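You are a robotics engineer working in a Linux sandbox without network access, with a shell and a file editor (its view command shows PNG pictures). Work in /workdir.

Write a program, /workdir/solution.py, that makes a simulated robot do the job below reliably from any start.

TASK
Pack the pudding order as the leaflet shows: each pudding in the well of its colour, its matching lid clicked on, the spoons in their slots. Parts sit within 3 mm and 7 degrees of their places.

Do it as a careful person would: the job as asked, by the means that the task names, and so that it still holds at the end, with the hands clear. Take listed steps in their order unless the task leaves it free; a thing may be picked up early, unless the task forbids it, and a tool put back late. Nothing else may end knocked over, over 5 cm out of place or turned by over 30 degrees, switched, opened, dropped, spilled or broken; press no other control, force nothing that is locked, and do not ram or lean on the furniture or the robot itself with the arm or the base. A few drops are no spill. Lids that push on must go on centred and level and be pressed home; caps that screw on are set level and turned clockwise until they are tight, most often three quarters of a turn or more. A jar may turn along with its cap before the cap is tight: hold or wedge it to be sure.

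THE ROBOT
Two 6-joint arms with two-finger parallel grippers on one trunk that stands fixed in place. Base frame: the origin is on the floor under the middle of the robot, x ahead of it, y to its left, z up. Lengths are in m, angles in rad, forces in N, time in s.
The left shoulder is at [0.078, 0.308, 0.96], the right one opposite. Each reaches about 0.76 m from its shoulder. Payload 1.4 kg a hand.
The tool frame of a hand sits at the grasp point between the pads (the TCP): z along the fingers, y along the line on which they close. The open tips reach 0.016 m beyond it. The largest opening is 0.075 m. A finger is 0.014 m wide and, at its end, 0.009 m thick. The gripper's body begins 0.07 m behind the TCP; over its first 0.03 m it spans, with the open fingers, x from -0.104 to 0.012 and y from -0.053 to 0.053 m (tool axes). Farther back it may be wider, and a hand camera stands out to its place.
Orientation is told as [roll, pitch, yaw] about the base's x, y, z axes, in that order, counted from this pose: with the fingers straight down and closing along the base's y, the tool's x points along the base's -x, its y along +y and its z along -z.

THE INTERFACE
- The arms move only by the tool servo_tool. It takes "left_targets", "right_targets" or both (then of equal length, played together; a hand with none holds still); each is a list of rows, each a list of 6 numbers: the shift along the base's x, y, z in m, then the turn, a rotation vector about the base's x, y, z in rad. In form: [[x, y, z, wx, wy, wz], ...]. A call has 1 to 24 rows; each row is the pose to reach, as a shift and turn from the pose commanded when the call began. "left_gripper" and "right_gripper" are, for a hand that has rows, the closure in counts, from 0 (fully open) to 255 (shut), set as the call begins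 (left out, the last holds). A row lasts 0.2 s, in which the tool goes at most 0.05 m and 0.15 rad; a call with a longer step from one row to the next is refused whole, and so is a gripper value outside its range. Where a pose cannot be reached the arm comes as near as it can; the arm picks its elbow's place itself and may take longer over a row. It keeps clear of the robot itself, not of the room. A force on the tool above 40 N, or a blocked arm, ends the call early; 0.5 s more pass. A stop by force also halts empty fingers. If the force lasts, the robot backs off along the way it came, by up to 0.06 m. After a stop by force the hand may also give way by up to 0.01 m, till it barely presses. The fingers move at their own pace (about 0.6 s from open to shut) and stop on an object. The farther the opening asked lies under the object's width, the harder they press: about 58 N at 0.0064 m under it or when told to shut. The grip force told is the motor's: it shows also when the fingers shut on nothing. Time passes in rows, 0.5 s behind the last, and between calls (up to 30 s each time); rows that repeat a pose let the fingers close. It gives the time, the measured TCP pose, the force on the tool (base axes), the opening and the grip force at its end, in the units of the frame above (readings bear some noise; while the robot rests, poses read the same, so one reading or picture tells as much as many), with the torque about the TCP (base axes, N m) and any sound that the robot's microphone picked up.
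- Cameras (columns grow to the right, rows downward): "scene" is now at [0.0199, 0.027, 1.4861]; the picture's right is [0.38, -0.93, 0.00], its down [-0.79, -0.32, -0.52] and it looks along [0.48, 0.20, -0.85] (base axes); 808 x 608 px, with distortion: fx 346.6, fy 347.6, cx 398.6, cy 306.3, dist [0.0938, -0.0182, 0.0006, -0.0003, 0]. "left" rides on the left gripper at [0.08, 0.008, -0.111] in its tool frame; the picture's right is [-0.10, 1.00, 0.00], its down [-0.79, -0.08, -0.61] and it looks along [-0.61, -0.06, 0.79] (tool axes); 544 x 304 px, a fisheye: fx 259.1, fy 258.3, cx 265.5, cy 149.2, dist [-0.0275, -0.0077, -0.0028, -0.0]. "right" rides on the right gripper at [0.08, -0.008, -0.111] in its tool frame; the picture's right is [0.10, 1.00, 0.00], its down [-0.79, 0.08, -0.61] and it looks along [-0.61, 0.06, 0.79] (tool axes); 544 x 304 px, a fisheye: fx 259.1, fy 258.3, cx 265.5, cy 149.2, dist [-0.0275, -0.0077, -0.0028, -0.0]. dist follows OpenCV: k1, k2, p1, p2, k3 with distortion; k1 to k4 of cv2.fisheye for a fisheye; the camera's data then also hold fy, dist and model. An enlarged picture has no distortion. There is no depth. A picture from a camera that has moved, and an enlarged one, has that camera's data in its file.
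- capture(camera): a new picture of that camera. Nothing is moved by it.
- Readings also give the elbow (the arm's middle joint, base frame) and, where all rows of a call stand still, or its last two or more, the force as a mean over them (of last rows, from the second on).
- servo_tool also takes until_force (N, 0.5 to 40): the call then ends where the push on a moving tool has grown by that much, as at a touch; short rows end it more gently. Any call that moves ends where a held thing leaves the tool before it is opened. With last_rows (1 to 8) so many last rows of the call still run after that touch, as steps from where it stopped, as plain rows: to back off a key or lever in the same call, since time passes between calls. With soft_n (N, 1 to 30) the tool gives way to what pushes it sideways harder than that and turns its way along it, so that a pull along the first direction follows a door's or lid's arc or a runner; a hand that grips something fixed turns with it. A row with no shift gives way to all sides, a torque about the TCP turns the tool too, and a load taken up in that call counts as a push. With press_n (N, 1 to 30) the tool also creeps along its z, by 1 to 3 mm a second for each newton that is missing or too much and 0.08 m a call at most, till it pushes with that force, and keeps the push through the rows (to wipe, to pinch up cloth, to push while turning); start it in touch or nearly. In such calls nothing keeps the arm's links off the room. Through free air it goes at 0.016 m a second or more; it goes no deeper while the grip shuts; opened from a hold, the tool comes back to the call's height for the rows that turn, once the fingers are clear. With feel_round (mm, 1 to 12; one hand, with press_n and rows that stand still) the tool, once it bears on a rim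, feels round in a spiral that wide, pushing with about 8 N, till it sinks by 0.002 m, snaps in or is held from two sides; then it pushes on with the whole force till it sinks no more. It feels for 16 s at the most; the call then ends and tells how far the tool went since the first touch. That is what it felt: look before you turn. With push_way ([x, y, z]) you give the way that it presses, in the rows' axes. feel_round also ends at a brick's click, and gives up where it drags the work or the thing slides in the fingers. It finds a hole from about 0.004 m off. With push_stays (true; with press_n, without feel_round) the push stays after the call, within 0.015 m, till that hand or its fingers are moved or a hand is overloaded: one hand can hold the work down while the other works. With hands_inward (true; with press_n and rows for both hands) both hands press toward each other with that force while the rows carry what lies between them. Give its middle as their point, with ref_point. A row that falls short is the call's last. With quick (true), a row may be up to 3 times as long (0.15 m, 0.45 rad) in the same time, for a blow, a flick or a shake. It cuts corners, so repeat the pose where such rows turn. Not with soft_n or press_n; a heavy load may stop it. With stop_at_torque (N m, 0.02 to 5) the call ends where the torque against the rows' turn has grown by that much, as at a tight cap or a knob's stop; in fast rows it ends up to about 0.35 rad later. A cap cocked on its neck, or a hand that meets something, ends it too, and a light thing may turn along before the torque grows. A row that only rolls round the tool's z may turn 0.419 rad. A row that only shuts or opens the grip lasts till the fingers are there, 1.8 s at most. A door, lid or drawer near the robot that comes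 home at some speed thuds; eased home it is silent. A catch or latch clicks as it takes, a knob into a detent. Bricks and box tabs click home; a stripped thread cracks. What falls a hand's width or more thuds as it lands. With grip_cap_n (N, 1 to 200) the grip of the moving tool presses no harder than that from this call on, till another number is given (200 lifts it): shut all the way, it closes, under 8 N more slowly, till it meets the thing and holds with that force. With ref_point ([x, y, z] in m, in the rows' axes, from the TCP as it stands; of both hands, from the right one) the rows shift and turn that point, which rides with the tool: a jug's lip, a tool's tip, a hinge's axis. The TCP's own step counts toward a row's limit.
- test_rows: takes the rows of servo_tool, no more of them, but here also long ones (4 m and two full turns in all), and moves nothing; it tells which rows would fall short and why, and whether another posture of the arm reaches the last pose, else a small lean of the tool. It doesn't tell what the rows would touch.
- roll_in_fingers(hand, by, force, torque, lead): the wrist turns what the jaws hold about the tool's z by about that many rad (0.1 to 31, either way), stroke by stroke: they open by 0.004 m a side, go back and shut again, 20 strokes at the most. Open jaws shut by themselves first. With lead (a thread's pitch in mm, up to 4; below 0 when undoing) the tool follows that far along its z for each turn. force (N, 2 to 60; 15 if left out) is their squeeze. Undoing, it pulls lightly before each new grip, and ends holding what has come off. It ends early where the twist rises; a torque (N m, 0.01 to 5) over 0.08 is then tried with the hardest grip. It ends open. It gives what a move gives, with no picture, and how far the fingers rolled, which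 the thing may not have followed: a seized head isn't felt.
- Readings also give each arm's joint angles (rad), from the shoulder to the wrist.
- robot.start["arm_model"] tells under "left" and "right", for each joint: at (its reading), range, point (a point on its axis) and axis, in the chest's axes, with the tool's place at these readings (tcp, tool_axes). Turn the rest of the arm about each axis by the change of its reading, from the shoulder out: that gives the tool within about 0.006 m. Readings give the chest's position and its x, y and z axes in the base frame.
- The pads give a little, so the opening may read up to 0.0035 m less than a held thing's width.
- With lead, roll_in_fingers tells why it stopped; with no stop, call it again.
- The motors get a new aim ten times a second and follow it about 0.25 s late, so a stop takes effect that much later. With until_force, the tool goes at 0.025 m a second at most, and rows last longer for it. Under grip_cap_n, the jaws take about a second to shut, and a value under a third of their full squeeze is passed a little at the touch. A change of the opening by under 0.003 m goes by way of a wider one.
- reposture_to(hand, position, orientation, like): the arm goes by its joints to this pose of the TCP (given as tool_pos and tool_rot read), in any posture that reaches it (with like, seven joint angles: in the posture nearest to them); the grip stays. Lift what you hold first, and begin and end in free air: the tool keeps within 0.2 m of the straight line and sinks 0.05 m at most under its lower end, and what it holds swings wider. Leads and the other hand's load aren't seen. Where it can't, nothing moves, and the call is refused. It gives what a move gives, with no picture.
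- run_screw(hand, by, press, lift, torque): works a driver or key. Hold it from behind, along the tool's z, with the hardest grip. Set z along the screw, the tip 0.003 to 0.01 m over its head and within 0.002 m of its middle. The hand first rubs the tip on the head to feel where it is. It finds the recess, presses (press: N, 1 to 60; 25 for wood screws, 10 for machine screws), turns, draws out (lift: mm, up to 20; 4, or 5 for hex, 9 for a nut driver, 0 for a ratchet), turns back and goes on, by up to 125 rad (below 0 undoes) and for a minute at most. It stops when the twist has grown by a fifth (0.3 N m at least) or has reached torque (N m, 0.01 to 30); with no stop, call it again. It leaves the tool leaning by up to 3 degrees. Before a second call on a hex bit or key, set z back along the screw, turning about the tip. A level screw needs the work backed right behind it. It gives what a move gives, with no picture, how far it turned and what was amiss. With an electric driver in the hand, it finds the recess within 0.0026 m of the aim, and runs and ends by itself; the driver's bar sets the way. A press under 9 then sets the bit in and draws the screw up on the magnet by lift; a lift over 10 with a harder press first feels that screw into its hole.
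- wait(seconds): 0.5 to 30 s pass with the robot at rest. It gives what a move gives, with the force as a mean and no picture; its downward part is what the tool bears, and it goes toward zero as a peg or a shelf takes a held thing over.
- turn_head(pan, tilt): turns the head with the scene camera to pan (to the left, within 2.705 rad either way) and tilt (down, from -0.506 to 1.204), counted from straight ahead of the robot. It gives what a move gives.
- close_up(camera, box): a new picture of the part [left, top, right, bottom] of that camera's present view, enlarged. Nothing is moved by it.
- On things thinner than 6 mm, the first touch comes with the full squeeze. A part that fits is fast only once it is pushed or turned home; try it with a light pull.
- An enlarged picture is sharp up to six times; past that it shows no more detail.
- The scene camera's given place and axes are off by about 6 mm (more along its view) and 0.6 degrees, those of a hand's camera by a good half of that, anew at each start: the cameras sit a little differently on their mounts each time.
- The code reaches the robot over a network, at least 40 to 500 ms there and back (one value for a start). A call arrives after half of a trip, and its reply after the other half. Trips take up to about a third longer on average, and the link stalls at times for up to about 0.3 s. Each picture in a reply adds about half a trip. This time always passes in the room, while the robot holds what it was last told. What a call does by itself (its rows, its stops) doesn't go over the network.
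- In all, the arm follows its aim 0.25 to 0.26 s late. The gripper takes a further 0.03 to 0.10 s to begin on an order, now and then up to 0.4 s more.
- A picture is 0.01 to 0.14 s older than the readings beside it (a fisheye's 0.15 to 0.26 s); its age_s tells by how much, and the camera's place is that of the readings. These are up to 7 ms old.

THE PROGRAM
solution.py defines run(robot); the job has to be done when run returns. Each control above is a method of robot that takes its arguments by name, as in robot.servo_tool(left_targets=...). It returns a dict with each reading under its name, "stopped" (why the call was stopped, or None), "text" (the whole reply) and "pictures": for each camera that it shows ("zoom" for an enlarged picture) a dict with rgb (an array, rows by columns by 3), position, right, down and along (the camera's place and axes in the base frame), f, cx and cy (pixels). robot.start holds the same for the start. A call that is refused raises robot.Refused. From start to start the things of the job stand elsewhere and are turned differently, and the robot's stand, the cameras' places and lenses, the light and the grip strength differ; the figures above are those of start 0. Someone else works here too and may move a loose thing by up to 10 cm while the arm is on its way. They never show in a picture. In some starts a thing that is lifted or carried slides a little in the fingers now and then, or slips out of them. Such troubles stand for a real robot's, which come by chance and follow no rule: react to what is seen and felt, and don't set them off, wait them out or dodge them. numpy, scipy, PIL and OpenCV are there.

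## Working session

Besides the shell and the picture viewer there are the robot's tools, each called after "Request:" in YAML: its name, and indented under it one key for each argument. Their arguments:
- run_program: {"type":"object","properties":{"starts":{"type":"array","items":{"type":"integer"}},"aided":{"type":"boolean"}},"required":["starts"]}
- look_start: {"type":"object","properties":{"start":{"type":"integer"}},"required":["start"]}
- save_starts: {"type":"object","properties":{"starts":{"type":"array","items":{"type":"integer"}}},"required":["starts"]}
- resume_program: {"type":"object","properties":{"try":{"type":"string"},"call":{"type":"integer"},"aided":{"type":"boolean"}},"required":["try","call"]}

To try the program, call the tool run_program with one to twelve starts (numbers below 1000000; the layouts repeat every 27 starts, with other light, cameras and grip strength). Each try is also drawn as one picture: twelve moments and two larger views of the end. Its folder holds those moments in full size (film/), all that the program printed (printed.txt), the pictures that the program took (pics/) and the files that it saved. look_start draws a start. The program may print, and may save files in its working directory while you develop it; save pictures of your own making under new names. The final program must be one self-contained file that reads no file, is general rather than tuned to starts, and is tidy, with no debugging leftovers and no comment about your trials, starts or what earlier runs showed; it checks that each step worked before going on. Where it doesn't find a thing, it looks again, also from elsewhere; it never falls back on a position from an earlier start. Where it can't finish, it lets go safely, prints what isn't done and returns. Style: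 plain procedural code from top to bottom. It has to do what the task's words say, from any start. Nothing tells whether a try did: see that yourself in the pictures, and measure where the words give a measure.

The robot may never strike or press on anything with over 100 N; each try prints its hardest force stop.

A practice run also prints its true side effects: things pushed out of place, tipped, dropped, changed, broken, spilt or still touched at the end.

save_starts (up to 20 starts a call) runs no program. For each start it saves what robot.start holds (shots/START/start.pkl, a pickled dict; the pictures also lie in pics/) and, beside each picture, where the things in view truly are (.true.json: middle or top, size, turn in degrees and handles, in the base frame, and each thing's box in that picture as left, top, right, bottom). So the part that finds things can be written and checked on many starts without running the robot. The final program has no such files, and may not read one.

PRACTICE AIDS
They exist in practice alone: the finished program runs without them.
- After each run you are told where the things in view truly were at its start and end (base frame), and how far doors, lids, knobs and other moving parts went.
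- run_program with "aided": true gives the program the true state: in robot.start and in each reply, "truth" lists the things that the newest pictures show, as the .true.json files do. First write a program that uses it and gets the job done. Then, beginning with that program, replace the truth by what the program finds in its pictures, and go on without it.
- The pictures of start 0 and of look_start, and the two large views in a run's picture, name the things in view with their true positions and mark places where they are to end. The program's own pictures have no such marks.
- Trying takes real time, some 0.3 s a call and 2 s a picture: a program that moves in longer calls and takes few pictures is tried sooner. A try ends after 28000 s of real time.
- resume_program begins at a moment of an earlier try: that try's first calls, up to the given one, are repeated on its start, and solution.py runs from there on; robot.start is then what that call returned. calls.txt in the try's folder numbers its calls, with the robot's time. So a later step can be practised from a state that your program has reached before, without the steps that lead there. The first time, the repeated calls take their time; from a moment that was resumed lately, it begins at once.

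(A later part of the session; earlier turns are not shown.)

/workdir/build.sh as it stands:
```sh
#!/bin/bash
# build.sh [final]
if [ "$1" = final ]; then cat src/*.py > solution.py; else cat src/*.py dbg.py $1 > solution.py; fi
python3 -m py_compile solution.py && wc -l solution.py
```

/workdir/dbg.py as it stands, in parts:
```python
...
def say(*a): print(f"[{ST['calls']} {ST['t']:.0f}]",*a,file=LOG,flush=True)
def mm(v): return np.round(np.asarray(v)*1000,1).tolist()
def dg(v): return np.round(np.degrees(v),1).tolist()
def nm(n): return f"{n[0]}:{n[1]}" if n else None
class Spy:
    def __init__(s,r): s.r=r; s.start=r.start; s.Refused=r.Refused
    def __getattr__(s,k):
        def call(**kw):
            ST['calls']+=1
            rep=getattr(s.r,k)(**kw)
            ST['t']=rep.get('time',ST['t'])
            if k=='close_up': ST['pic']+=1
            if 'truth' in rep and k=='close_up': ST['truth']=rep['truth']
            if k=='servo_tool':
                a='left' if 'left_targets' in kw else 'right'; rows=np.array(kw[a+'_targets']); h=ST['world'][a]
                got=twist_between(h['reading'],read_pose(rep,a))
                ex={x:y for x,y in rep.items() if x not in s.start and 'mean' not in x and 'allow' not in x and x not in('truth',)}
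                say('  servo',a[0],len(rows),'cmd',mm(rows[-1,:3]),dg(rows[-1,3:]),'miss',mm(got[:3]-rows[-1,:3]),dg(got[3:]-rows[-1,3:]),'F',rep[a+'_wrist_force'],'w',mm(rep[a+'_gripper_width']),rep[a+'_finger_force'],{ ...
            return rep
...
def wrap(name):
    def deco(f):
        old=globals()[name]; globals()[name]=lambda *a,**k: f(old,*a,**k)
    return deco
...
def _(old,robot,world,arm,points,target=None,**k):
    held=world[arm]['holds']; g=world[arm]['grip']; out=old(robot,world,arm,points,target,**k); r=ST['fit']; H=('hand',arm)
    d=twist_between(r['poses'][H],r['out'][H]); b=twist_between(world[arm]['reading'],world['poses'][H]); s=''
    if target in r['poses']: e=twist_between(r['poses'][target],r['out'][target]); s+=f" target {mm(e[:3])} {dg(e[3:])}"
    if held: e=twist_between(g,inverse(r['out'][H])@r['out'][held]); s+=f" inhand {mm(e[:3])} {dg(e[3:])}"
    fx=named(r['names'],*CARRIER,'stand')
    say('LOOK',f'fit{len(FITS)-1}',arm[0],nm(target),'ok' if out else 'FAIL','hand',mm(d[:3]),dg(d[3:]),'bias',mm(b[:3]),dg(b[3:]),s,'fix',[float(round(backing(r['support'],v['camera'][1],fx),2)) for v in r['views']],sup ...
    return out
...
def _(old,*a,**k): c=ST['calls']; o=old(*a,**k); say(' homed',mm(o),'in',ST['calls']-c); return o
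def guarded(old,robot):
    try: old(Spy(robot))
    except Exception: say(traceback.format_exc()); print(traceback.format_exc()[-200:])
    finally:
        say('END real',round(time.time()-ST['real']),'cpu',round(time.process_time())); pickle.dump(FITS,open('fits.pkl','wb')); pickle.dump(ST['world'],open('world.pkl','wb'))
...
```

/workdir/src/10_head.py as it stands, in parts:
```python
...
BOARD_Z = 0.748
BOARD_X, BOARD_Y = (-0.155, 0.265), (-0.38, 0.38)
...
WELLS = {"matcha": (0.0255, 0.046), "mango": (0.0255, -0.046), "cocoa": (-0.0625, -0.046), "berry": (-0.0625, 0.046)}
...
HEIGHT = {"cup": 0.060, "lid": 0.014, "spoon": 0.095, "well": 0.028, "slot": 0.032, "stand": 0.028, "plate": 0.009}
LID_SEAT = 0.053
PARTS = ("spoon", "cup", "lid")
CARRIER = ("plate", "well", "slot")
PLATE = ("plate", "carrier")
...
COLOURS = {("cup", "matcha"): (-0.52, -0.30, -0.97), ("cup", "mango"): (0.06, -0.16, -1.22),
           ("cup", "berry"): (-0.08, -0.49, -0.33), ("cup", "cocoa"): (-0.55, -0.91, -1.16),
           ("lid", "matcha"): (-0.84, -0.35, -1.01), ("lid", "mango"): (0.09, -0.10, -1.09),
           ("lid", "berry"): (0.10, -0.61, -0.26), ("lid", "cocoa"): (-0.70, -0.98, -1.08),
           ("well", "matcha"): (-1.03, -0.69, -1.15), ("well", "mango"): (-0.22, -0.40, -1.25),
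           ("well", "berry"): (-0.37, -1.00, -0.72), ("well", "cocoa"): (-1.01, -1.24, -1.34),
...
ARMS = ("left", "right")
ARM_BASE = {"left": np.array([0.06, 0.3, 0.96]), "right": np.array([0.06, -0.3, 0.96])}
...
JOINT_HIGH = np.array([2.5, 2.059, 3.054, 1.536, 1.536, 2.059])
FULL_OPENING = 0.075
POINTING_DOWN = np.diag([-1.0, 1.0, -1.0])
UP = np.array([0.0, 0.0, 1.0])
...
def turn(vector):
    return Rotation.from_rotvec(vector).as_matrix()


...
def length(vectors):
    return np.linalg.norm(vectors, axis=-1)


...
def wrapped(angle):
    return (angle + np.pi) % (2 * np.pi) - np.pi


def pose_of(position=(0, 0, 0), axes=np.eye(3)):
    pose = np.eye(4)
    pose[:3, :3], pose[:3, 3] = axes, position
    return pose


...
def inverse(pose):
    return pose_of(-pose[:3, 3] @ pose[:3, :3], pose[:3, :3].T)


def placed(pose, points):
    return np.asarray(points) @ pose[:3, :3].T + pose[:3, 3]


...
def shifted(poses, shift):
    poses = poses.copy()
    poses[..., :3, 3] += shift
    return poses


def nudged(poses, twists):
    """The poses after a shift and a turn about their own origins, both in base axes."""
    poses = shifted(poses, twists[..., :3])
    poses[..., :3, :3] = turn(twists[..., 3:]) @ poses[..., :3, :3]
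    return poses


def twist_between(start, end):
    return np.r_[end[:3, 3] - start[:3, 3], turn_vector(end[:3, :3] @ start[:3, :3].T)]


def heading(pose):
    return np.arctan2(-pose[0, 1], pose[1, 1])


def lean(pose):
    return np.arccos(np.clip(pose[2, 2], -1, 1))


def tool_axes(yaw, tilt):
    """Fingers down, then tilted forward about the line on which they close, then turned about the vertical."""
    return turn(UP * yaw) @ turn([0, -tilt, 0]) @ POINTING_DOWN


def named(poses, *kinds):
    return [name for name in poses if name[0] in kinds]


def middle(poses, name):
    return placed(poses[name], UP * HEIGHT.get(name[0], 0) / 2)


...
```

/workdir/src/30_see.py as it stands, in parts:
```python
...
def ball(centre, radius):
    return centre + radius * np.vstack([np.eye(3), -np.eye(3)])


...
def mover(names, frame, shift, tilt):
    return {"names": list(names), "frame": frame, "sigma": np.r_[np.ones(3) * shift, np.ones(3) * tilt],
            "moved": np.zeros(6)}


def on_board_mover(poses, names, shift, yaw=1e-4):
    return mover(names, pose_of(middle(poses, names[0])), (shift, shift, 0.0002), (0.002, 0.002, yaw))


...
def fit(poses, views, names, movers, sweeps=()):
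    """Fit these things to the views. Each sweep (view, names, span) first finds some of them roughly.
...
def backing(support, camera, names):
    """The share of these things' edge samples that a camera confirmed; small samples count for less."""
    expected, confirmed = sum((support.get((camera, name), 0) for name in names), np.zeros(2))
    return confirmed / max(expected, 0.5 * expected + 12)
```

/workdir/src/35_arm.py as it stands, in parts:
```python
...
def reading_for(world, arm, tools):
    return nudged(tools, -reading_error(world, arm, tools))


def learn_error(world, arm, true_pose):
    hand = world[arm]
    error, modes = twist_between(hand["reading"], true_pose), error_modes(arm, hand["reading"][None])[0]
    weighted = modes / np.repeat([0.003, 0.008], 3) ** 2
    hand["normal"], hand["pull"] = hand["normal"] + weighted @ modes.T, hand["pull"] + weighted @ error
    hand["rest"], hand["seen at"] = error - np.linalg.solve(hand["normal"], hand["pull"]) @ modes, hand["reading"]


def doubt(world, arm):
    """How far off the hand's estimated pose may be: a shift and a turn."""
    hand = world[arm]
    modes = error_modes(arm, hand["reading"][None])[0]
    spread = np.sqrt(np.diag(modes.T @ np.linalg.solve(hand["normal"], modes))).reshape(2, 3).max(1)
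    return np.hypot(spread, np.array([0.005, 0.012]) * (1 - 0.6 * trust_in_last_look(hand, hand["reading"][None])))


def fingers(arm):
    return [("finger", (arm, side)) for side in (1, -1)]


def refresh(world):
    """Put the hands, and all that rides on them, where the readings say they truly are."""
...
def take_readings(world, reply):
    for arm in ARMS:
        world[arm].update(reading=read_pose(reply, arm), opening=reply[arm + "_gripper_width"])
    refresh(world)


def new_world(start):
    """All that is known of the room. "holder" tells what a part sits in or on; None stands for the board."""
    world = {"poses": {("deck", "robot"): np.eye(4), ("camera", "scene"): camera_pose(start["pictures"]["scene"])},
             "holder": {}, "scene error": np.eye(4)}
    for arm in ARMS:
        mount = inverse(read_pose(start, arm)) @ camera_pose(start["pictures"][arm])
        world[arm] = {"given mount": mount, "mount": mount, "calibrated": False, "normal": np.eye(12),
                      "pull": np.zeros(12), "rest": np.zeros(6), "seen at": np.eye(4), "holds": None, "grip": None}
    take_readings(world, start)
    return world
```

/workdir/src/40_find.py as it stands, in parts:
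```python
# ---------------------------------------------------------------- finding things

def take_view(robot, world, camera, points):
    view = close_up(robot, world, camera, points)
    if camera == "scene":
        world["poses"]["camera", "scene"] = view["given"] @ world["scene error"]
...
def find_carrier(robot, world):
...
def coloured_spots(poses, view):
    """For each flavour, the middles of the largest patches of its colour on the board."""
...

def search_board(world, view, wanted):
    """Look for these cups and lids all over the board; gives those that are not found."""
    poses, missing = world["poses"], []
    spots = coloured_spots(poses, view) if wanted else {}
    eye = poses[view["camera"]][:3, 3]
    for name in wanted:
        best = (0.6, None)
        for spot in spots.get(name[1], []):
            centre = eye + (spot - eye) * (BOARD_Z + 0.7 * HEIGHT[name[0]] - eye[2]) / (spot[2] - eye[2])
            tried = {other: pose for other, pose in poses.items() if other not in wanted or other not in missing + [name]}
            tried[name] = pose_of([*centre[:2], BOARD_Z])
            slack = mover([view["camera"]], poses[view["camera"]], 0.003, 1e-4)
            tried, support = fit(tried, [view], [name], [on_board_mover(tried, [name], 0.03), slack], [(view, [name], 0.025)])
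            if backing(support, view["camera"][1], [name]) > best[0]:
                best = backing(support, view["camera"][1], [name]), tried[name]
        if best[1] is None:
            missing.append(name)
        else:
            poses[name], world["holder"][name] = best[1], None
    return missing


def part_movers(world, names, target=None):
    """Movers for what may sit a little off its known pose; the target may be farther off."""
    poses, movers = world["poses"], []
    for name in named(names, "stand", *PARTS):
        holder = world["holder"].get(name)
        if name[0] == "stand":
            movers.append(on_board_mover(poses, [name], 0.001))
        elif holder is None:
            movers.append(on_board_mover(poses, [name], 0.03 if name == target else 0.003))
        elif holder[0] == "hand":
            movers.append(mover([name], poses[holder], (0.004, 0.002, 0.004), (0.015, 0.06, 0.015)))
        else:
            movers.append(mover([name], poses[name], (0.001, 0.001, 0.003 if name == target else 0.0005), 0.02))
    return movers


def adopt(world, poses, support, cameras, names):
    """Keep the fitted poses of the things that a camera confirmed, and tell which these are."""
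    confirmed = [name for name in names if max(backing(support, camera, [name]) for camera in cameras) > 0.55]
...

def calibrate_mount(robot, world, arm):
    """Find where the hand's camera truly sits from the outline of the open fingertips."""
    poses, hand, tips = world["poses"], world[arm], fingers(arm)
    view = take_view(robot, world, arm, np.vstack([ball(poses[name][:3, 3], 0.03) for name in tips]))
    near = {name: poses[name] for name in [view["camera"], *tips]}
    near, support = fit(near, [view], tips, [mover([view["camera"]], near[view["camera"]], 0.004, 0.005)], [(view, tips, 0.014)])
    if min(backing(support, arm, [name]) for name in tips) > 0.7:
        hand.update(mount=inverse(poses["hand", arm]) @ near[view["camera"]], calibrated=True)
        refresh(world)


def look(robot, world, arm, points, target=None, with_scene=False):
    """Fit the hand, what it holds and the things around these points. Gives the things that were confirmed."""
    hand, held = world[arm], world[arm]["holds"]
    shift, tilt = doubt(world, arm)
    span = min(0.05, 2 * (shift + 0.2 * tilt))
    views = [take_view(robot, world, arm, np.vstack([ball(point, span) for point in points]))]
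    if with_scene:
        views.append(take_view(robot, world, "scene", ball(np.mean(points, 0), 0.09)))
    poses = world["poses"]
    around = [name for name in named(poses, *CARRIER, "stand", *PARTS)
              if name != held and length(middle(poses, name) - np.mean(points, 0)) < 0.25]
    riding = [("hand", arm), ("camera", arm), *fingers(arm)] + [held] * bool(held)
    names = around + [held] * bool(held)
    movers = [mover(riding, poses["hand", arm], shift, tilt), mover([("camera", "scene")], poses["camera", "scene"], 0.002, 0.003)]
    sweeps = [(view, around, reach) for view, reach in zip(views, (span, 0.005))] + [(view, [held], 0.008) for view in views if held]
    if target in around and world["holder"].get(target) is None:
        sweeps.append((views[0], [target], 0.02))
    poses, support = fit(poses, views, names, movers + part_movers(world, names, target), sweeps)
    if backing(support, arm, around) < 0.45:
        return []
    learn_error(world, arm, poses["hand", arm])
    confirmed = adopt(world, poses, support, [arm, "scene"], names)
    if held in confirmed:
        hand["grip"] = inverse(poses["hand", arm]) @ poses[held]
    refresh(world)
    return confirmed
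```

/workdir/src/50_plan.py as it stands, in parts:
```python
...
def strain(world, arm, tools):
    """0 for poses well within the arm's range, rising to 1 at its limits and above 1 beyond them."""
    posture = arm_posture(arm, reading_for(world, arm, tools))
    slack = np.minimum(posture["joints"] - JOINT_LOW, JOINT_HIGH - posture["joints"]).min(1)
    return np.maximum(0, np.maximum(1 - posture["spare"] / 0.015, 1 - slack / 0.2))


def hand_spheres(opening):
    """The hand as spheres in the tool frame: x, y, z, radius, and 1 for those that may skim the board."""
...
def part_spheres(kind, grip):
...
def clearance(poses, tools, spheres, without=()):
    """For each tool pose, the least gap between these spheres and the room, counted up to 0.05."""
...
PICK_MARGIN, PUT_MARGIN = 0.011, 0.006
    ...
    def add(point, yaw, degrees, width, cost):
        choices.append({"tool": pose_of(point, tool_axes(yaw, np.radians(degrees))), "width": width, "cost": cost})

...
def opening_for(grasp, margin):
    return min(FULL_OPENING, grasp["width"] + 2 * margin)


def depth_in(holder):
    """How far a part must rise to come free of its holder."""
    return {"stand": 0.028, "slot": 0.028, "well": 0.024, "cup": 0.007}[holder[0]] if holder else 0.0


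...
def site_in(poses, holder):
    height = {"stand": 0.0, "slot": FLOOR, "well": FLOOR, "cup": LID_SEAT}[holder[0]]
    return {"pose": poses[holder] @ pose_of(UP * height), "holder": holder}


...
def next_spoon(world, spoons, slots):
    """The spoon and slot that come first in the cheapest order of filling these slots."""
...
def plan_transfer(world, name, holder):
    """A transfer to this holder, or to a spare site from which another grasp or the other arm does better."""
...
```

View /workdir/tmp/a.png

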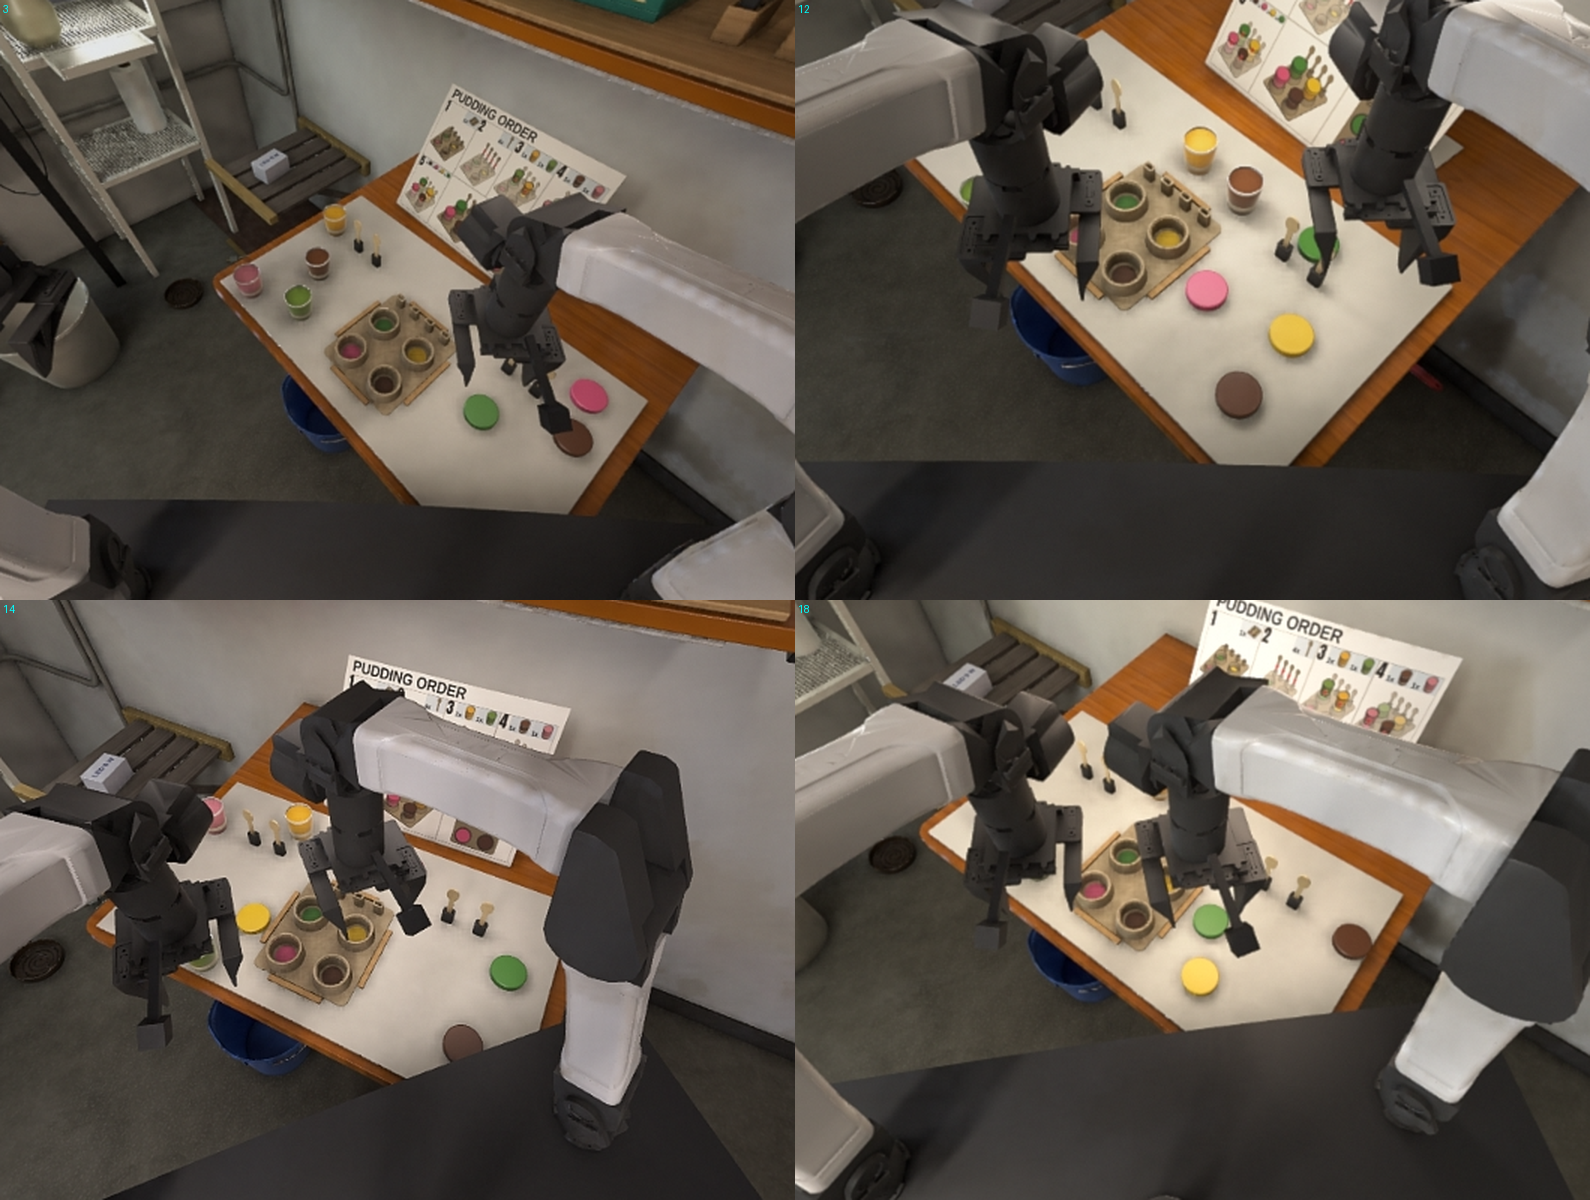

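```bash
cd /workdir; python3 - <<'E'
s=open('src/40_find.py').read()
a=s.index('def search_board'); b=s.index('def calibrate_mount')
s=s[:a]+'''def search_board(world, view, wanted):
    """Look for these cups and lids on the coloured spots that no other part accounts for. Gives those found."""
    poses = {name: pose for name, pose in world["poses"].items() if name not in wanted}
    spots = coloured_spots(poses, view) if wanted else {}
    eye, finds = poses[view["camera"]][:3, 3], []

    def taken(pose):
        return any(length(middle(poses, other)[:2] - pose[:2, 3]) < 0.035 for other in named(poses, "cup", "lid"))

    for name in wanted:
        for spot in spots.get(name[1], []):
            centre = eye + (spot - eye) * (BOARD_Z + 0.7 * HEIGHT[name[0]] - eye[2]) / (spot[2] - eye[2])
            tried = {**poses, name: pose_of([*centre[:2], BOARD_Z])}
            if not taken(tried[name]):
                movers = [on_board_mover(tried, [name], 0.03), mover([view["camera"]], poses[view["camera"]], 0.003, 1e-4)]
                tried, support = fit(tried, [view], [name], movers, [(view, [name], 0.025)])
                finds.append((backing(support, view["camera"][1], [name]), name, tried[name]))
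    for share, name, pose in sorted(finds, key=lambda find: -find[0]):
        if share > CONFIRMED and name not in poses and not taken(pose):
            poses[name] = world["poses"][name] = pose
            world["holder"][name] = None
    return [name for name in wanted if name in poses]


def part_movers(world, names, target=None):
    """Movers for what may sit a little off its known pose; the target may also sit too high in its holder."""
    poses, movers = world["poses"], []
    for name in named(names, "stand", *PARTS):
        holder = world["holder"].get(name)
        if holder is None:
            movers.append(on_board_mover(poses, [name], 0.001 if name[0] == "stand" else 0.004))
        elif holder[0] == "hand":
            movers.append(mover([name], poses[holder], (0.004, 0.002, 0.004), (0.015, 0.06, 0.015)))
        else:
            movers.append(mover([name], poses[name], (0.001, 0.001, 0.003 if name == target else 0.0005), 0.02))
    return movers


def adopt(world, poses, support, cameras, names):
    """Keep the fitted poses of the things that a camera confirmed, and tell which these are."""
    confirmed = [name for name in names if max(backing(support, camera, [name]) for camera in cameras) > CONFIRMED]
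    world["poses"].update({name: poses[name] for name in confirmed})
    return confirmed


def survey(robot, world):
    """Check the whole board with the scene camera. Gives the parts that it confirms or newly finds."""
    halves = [[(x, y, z) for x in BOARD_X for y in (end, -0.1 * end) for z in (0, 0.06)] for end in BOARD_Y]
    views = [take_view(robot, world, "scene", placed(world["poses"][PLATE], half)) for half in halves]
    names = named(world["poses"], *CARRIER, "stand", *PARTS)
    camera = ("camera", "scene")
    movers = [mover([camera], world["poses"][camera], 0.003, 0.004)] + part_movers(world, names)
    poses, support = fit(world["poses"], views, names, movers)
    if backing(support, "scene", names) > 0.45:
        world["poses"][camera], world["scene error"] = poses[camera], inverse(views[0]["given"]) @ poses[camera]
    seen = adopt(world, poses, support, ["scene"], named(names, "stand", *PARTS))
    for view in views:
        seen += search_board(world, view, [name for name in named(COLOURS, "cup", "lid")
                                           if name not in seen and name not in world["done"]])
    return seen


'''+s[b:]
a=s.index('def look(')
s=s[:a]+'''def look(robot, world, arm, points, target=None, with_scene=False):
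    """Fit the hand, what it holds and the things around these points. Gives the things that were confirmed."""
    hand, held, poses = world[arm], [world[arm]["holds"]] * bool(world[arm]["holds"]), world["poses"]
    around = [name for name in named(poses, *CARRIER, "stand", *PARTS)
              if name not in held and length(middle(poses, name) - np.mean(points, 0)) < 0.25]
    riding = [("hand", arm), ("camera", arm), *fingers(arm), *held]
    for shift, tilt in np.outer((1, 3), doubt(world, arm)):
        span = min(0.05, 2 * (shift + 0.2 * tilt))
        views = [take_view(robot, world, arm, np.vstack([ball(point, span) for point in points]))]
        if with_scene:
            views.append(take_view(robot, world, "scene", ball(np.mean(points, 0), 0.09)))
        movers = [mover(riding, poses["hand", arm], shift, tilt), mover([("camera", "scene")], poses["camera", "scene"], 0.002, 0.003)]
        sweeps = [(view, around, reach) for view, reach in zip(views, (span, 0.005))] + [(view, held, 0.008) for view in views]
        if target in named(around, *PARTS) and world["holder"][target] is None:
            sweeps.append((views[0], [target], 0.012))
        fitted, support = fit(poses, views, around + held, movers + part_movers(world, around + held, target), sweeps)
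        if backing(support, arm, [name for name in around if name != target] or around) > 0.5 or backing(support, arm, around) > 0.5:
            break
    else:
        return []
    learn_error(world, arm, fitted["hand", arm])
    confirmed = adopt(world, fitted, support, [arm, "scene"], around + held)
    if hand["holds"] in confirmed:
        hand["grip"] = inverse(fitted["hand", arm]) @ fitted[hand["holds"]]
    refresh(world)
    return confirmed


'''
s=s.replace('''# ---------------------------------------------------------------- finding things
''','''# ---------------------------------------------------------------- finding things

CONFIRMED = 0.55

''')
open('src/40_find.py','w').write(s)
s=open('src/35_arm.py').read()
s=s.replace('"holder": {}, "scene error"','"holder": {}, "done": set(), "snapped": set(), "scene error"')
open('src/35_arm.py','w').write(s)
E
cat > src/60_move.py <<'E'
# ---------------------------------------------------------------- moving

class Setback(Exception):
    """A step did not work out; the job goes on from a fresh look."""


def servo(robot, world, arm, rows, opening=None):
    order = {arm + "_targets": np.asarray(rows).tolist()}
    if opening is not None:
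        order[arm + "_gripper"] = int(round(255 * (1 - opening / FULL_OPENING)))
    reply = robot.servo_tool(**order)
    take_readings(world, reply)
    if "snap" in (reply.get("heard") or ""):
        world["snapped"].add(world[arm]["holds"])
    if reply["stopped"]:
        raise Setback(f"the {arm} arm was stopped: {reply['stopped']}")
    if world[arm]["holds"] and world[arm]["opening"] < EMPTY_OPENING:
        raise Setback("it has slipped out of the fingers")


def between(arm, start, end, shares):
    """Tool poses on a straight line. The yaw goes round the way that the wrist allows, and apart from the tilt."""
    def yaw(tool):
        outward = tool[:3, 3] - ARM_BASE[arm]
        azimuth = np.arctan2(outward[1], outward[0])
        return azimuth + wrapped(heading(tool) - azimuth)

    shares, swing = np.asarray(shares)[:, None], yaw(end) - yaw(start)
    twist = twist_between(start, nudged(end, np.r_[0, 0, 0, -swing * UP]))
    tools = nudged(np.tile(start, (len(shares), 1, 1)), shares * twist)
    return nudged(tools, shares * np.r_[0, 0, 0, swing * UP])


def glide(robot, world, arm, corners, opening=None, speed=0.2):
    """Go in straight lines through these poses, slowing down at each."""
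    path = [world["poses"]["hand", arm]]
    for corner in corners:
        dense = between(arm, path[-1], corner, np.linspace(0, 1, 9))
        steps = np.array([twist_between(*pair) for pair in zip(dense, dense[1:])])
        count = int(np.ceil(max(length(steps[:, :3]).sum() / (0.2 * speed), length(steps[:, 3:]).sum() / 0.12) * 1.25))
        ramp = np.minimum(np.arange(1, count + 2), np.arange(count + 1, 0, -1)).clip(max=max(1, count / 5))
        path += [path[-1]] * (len(path) > 1) + list(between(arm, path[-1], corner, np.cumsum(ramp) / ramp.sum()))
    readings = reading_for(world, arm, np.array(path))
    for first in range(0, len(path) - 1, 24):
        rows = [twist_between(readings[first], row) for row in readings[first + 1:first + 25]]
        servo(robot, world, arm, rows, None if first else opening)


def route(world, arm, goal, opening):
    """Corners of a way to a pose: up, across as low as is safe, and down."""
    poses, hand = world["poses"], world[arm]
    start, spheres = poses["hand", arm], hand_spheres(opening)
    if hand["holds"]:
        spheres = np.vstack([spheres, part_spheres(hand["holds"][0], hand["grip"])])
    options = []
    for lift in np.arange(0, 0.2, 0.015):
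        level = max(start[2, 3], goal[2, 3]) + lift
        for slant in (False, True):
            corners = [shifted(tool, UP * (lift if slant else level - tool[2, 3])) for tool in (start, goal)]
            across = between(arm, *corners, np.linspace(0, 1, 25))
            upright = np.r_[between(arm, start, corners[0], (0.5,)), between(arm, corners[1], goal, (0.5,))]
            gap = clearance(poses, across, spheres, [hand["holds"]]).min() if PLATE in poses else 0.05
            tight = clearance(poses, upright, spheres, [hand["holds"]]).min() if PLATE in poses else 0.05
            cost = (lift + 0.01 * (not slant) + 20 * max(0, 0.024 - gap) + 20 * max(0, 0.004 - tight)
                    + 0.1 * max(0, strain(world, arm, across).max() - 0.8))
            options.append((cost, [corner for corner, end in zip(corners, (start, goal)) if corner[2, 3] > end[2, 3] + 0.008]))
    return min(options, key=lambda option: option[0])[1] + [goal]


def travel(robot, world, arm, goal, opening=None):
    glide(robot, world, arm, route(world, arm, goal, max(world[arm]["opening"], opening or 0)), opening)


def park(robot, world, arm):
    """Fold the arm away to its side, out of the other's way and of the scene camera's sight."""
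    azimuth = np.radians(75) * np.sign(ARM_BASE[arm][1])
    spot = pose_of(ARM_BASE[arm] + turn(UP * azimuth) @ [0.19, 0, 0.04], tool_axes(azimuth, 0))
    if length(world["poses"]["hand", arm][:3, 3] - spot[:3, 3]) > 0.05:
        travel(robot, world, arm, spot)


def home_in(robot, world, arm, goal, within, point=(0, 0, 0)):
    """Correct the soft arm until a point of the tool frame is that near its place for the goal pose."""
    for rounds_left in (3, 2, 1, 0):
        tool = world["poses"]["hand", arm]
        off, twist = placed(goal, point) - placed(tool, point), twist_between(tool, goal)
        if not rounds_left or (length(off / within) < 1 and length(twist[3:]) < 0.025):
            return off
        twist[3:] *= 0.6
        twist[:3] = 0.8 * off - np.cross(twist[3:], tool[:3, :3] @ point)
        twist /= max(1, length(twist[:3]) / 0.01, length(twist[3:]) / 0.1)
        servo(robot, world, arm, [twist, twist])


def push_down(robot, world, arm, distance, sideways=(0, 0)):
    """Aim that far down, slowly. Gives how far the tool stays behind its aim, which is what it presses with."""
    before, count = world[arm]["reading"][2, 3], int(np.ceil(abs(distance) / 0.006))
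    servo(robot, world, arm, np.outer(np.arange(1, count + 1) / count, [*sideways, -distance, 0, 0, 0]))
    return distance - (before - world[arm]["reading"][2, 3])


E
cat > src/70_job.py <<'E'
# ---------------------------------------------------------------- picking and placing

def corners_of(pose, kind):
    half = 0.012 if kind == "spoon" else 0.03
    return placed(pose, [(x, y, z) for x in (-half, half) for y in (-half, half) for z in (0, HEIGHT[kind])])


def release(robot, world, station):
    """Open the fingers a little and draw the hand back."""
    arm, hand = station["arm"], world[station["arm"]]
    hand["holds"] = None
    servo(robot, world, arm, [np.zeros(6)], opening_for(station["grasp"], PUT_MARGIN))
    glide(robot, world, arm, [shifted(world["poses"]["hand", arm], station["way"] * 0.05)], speed=0.1)


def pick(robot, world, name, station):
    arm, grasp, hand, poses = station["arm"], station["grasp"], world[station["arm"]], world["poses"]
    planned, holder = poses[name], world["holder"][name]

    def tool(distance):
        return shifted(poses[name] @ station["turn"] @ grasp["tool"], station["way"] * distance)

    standoff = 0.06 if name[0] == "lid" else 0.045
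    if not hand["calibrated"]:
        travel(robot, world, arm, shifted(tool(standoff), UP * 0.04), FULL_OPENING)
        calibrate_mount(robot, world, arm)
        look(robot, world, arm, corners_of(planned, name[0]), name)
    travel(robot, world, arm, tool(standoff), opening_for(grasp, PICK_MARGIN))
    for _ in range(3):
        seen = look(robot, world, arm, corners_of(poses[name], name[0]), name)
        if name not in seen and holder not in seen:
            raise Setback("it is not where it was seen")
        if length(poses[name][:3, 3] - planned[:3, 3]) > 0.012:
            raise Setback("it has been moved")
        off = twist_between(poses["hand", arm], tool(standoff))
        if length(np.cross(off[:3], station["way"])) < 0.01 and length(off[3:]) < 0.04:
            break
        glide(robot, world, arm, [tool(standoff)])
    glide(robot, world, arm, [tool(0.035), tool(0.004)], speed=0.08)
    if length(home_in(robot, world, arm, tool(0), 0.002)) > 0.006:
        release(robot, world, station)
        raise Setback("the fingers do not get to it")
    grip = inverse(poses["hand", arm]) @ poses[name] @ station["turn"]
    servo(robot, world, arm, [np.zeros(6)], 0.0)
    if hand["opening"] < EMPTY_OPENING or abs(hand["opening"] - grasp["width"]) > 0.006:
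        release(robot, world, station)
        raise Setback("the fingers did not close on it")
    grip[1, 3] -= placed(grip, grasp["tool"][:3, 3])[1]
    hand.update(holds=name, grip=grip)
    world["holder"][name] = ("hand", arm)
    glide(robot, world, arm, [shifted(poses["hand", arm], UP * (depth_in(holder) + 0.02))], speed=0.08)


def press_home(robot, world, arm, name, seat):
    """Lower the held part onto its seat, press lightly and ease off again. Tells whether it got there."""
    must_snap = name[0] == "lid" and seat[2, 3] > BOARD_Z + LID_SEAT
    limit, pressing = 0.04 if must_snap else 0.025, 0.0
    for _ in range(6):
        off = seat[:3, 3] - world["poses"][name][:3, 3]
        arrived = name in world["snapped"] if must_snap else off[2] > -0.003 and pressing > 0.004
        if arrived or pressing > limit - 0.004:
            break
        pressing += push_down(robot, world, arm, np.clip(0.01 - off[2], 0.006, limit - pressing), 0.7 * off[:2].clip(-0.002, 0.002))
    if pressing > 0.004:
        push_down(robot, world, arm, -pressing)
    return name in world["snapped"] if must_snap else seat[2, 3] - world["poses"][name][2, 3] > -0.007


def put(robot, world, name, station):
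    arm, hand, poses, holder = station["arm"], world[station["arm"]], world["poses"], station["site"]["holder"]
    mouth, within = depth_in(holder), {"spoon": 0.0012, "cup": 0.002, "lid": 0.001}[name[0]] if holder else 0.005

    def seat(height=0.0):
        return shifted((site_in(poses, holder) if holder else station["site"])["pose"] @ station["turn"], UP * height)

    def tool(height):
        return seat(height) @ inverse(hand["grip"])

    travel(robot, world, arm, tool(mouth + 0.022))
    for attempt in range(6):
        points = np.vstack([corners_of(poses[name], name[0]), ball(seat()[:3, 3], 0.04), ball(seat(-0.03)[:3, 3], 0.04)])
        seen = look(robot, world, arm, points, holder, with_scene=name[0] == "spoon")
        off = twist_between(poses[name], seat(mouth + 0.022))
        if name in seen and length(off[:2]) < 0.012 and length(off[3:]) < 0.06:
            glide(robot, world, arm, [tool(mouth + 0.008)], speed=0.06)
            home_in(robot, world, arm, tool(mouth + 0.005), (within, within, 0.006), hand["grip"][:3, 3])
            if press_home(robot, world, arm, name, seat()):
                poses[name], world["holder"][name] = seat(), holder
                return release(robot, world, station)
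            glide(robot, world, arm, [shifted(poses["hand", arm], UP * (seat(mouth + 0.025)[2, 3] - poses[name][2, 3]))], speed=0.08)
        else:
            glide(robot, world, arm, [tool(mouth + 0.022 + 0.015 * (name not in seen) * (attempt % 2 == 0))], speed=0.1)
    raise Setback("it does not go into its place" if name in seen else "it is not seen in the hand")


def still_held(robot, world, arm):
    """Whether the hand still has its part. One that it has lost is noted as lying below."""
    hand, name = world[arm], world[arm]["holds"]
    if name:
        take_readings(world, robot.wait(seconds=1))
    if name and hand["opening"] < EMPTY_OPENING:
        hand["holds"], world["holder"][name] = None, None
        world["poses"][name] = pose_of([*middle(world["poses"], name)[:2], BOARD_Z])
    return bool(hand["holds"])


def let_go(robot, world, station):
    """Lower the held part until it rests on whatever is below, and leave it there."""
    arm, name, pressing = station["arm"], world[station["arm"]]["holds"], 0.0
    while pressing < 0.018 and world["poses"][name][2, 3] > BOARD_Z - 0.02:
        pressing += push_down(robot, world, arm, 0.012)
    push_down(robot, world, arm, -pressing)
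    world["holder"][name] = None
    release(robot, world, station)


def transfer(robot, world, plan):
    """Carry a part over. If it will not go in, it is taken back to where it came from."""
    name, arm = plan["name"], plan["pick"]["arm"]
    try:
        pick(robot, world, name, plan["pick"])
        put(robot, world, name, plan["put"])
    except Setback:
        try:
            if still_held(robot, world, arm):
                put(robot, world, name, plan["pick"])
        except Setback:
            if still_held(robot, world, arm):
                let_go(robot, world, plan["pick"])
        raise


# ---------------------------------------------------------------- the job

ORDER = [("spoon", number) for number in range(4)] + [(kind, flavour) for kind in ("cup", "lid") for flavour in WELLS]
HOME = {"spoon": "slot", "cup": "well", "lid": "cup"}


def check_seat(robot, world, arm, name):
    """Look at a part in its holder, and count it as done if it sits as it should."""
    poses, holder = world["poses"], world["holder"][name]
    world["done"].discard(name)
    if name not in look(robot, world, arm, corners_of(poses[name], name[0]), name, with_scene=name[0] == "spoon"):
        raise Setback("it is not seen in its place")
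    off = middle(poses, name) - middle({name: site_in(poses, holder)["pose"]}, name)
    if length(off) > 0.003 or lean(poses[name]) > np.radians(6) or (name[0] == "lid" and name not in world["snapped"]):
        raise Setback("it does not sit right")
    world["done"].add(name)


def do_next(robot, world, waiting, failures):
    poses, name = world["poses"], waiting[0]
    holder = (HOME[name[0]], name[1])
    if name[0] == "spoon":
        slots = [slot for slot in named(poses, "slot") if slot not in [world["holder"][done] for done in world["done"]]]
        name, holder = next_spoon(world, named(waiting, "spoon"), slots)
    try:
        if name not in poses:
            raise Setback("it is not found")
        plan = plan_transfer(world, name, holder)
        if plan["cost"] == np.inf:
            raise Setback("it is out of reach")
        transfer(robot, world, plan)
        if world["holder"][name] == holder:
            check_seat(robot, world, plan["put"]["arm"], name)
    except Setback as setback:
        failures[name] += 1
        print(*name, setback)


def run(robot):
    world = new_world(robot.start)
    for arm in ARMS:
        park(robot, world, arm)
    find_carrier(robot, world)
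    for number in range(4):
        world["poses"]["spoon", number], world["holder"]["spoon", number] = world["poses"]["stand", number], ("stand", number)
    failures = dict.fromkeys(ORDER, 0)
    for _ in range(30):
        for arm in ARMS:
            park(robot, world, arm)
        survey(robot, world)
        waiting = [name for name in ORDER if name not in world["done"] and failures[name] < 3
                   and (name[0] != "lid" or ("cup", name[1]) in world["done"])]
        if not waiting:
            break
        do_next(robot, world, waiting, failures)
    print("not done:", [name for name in ORDER if name not in world["done"]])
E
sed -i 's/^FULL_OPENING = 0.075/FULL_OPENING, EMPTY_OPENING = 0.075, 0.0009/' src/10_head.py
python3 - <<'E'
s=open('/workdir/dbg.py').read()
s=s.replace("def guarded","""@wrap('check_seat')
def _(old,robot,world,arm,name):
    try: old(robot,world,arm,name)
    finally:
        P=world['poses']; say(' SEAT',nm(name),mm(middle(P,name)-middle({name:site_in(P,world['holder'][name])['pose']},name)),dg(lean(P[name])),name in world['done'])
@wrap('do_next')
def _(old,robot,world,waiting,failures):
    n=sum(failures.values()); old(robot,world,waiting,failures); pickle.dump(FITS,open('fits.pkl','wb'))
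    if sum(failures.values())>n: say('SETBACK',{nm(k):v for k,v in failures.items() if v})
_init=Setback.__init__
def _say(s,*a): say('RAISE',*a); Exception.__init__(s,*a)
Setback.__init__=_say
def guarded""")
s=s.replace("            if k=='servo_tool':","            if k=='wait': say('  wait',mm(rep['left_gripper_width']),mm(rep['right_gripper_width']),rep.get('heard'))\n            if k=='servo_tool':")
s=s.replace("if not n else None","if not n else None").replace("[float(round(backing(r['support'],v['camera'][1],fx),2))","[round(float(backing(r['support'],v['camera'][1],fx)),2)")
open('/workdir/dbg.py','w').write(s)
E
./build.sh
```

```text
1398 solution.py
```

Request:
run_program:
  starts: [0]

```text
start 0: the program ran to its end; ended at 893 s after 400 calls; force stops 0; side effects: none; picture: runs/010_start0/film.png
truly, at the start (base frame, m): matcha pudding middle [0.218, 0.398, 0.778], turned -42.0 degrees; mango pudding middle [0.431, 0.541, 0.778], turned 179.0 degrees; berry pudding middle [0.248, 0.527, 0.778], turned -15.0 degrees; cocoa pudding middle [0.523, 0.513, 0.778], turned -4.0 degrees; birch spoon middle [0.46, 0.45, 0.795], turned -90.0 degrees; birch spoon middle [0.46, 0.39, 0.795], turned -90.0 degrees; birch spoon middle [0.46, 0.03, 0.795], turned -90.0 degrees; birch spoon middle [0.46, -0.03, 0.795], turned -90.0 degrees; green pudding lid middle [0.539, 0.149, 0.755], turned -115.0 degrees; yellow pudding lid middle [0.533, -0.044, 0.755], turned -77.0 degrees; pink pudding lid middle [0.373, 0.061, 0.755], turned -130.0 degrees; brown pudding lid middle [0.33, -0.045, 0.755], turned -92.0 degrees; pulp carrier middle [0.33, 0.21, 0.764], turned -90.0 degrees; pudding board middle [0.385, 0.21, 0.758], turned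 -90.0 degrees
truly, at the end (base frame, m): matcha pudding middle [0.357, 0.258, 0.782], turned 173.0 degrees; mango pudding middle [0.357, 0.165, 0.782], turned 136.0 degrees; berry pudding middle [0.269, 0.257, 0.782], turned -153.0 degrees; cocoa pudding middle [0.269, 0.165, 0.782], turned -92.0 degrees; birch spoon middle [0.418, 0.231, 0.799], turned 90.0 degrees; birch spoon middle [0.419, 0.271, 0.799], turned 90.0 degrees; birch spoon middle [0.418, 0.191, 0.799], turned -90.0 degrees; birch spoon middle [0.417, 0.151, 0.799], turned -90.0 degrees; green pudding lid middle [0.357, 0.258, 0.812], turned -119.0 degrees; yellow pudding lid middle [0.357, 0.165, 0.812], turned -76.0 degrees; pink pudding lid middle [0.269, 0.257, 0.812], turned -121.0 degrees; brown pudding lid middle [0.269, 0.165, 0.812], turned -87.0 degrees; pulp carrier middle [0.332, 0.211, 0.764], turned -90.0 degrees
lid matcha it is not seen in its place
lid matcha it is not seen in its place
lid matcha it is not where it was seen
lid mango it is not seen in the hand
lid mango it is not seen in its place
lid mango it is not where it was seen
lid cocoa it is not seen in its place
lid cocoa it is not where it was seen
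lid cocoa it is not where it was seen
lid berry it is not seen in the hand
not done: [('lid', 'matcha'), ('lid', 'mango'), ('lid', 'cocoa')]
```

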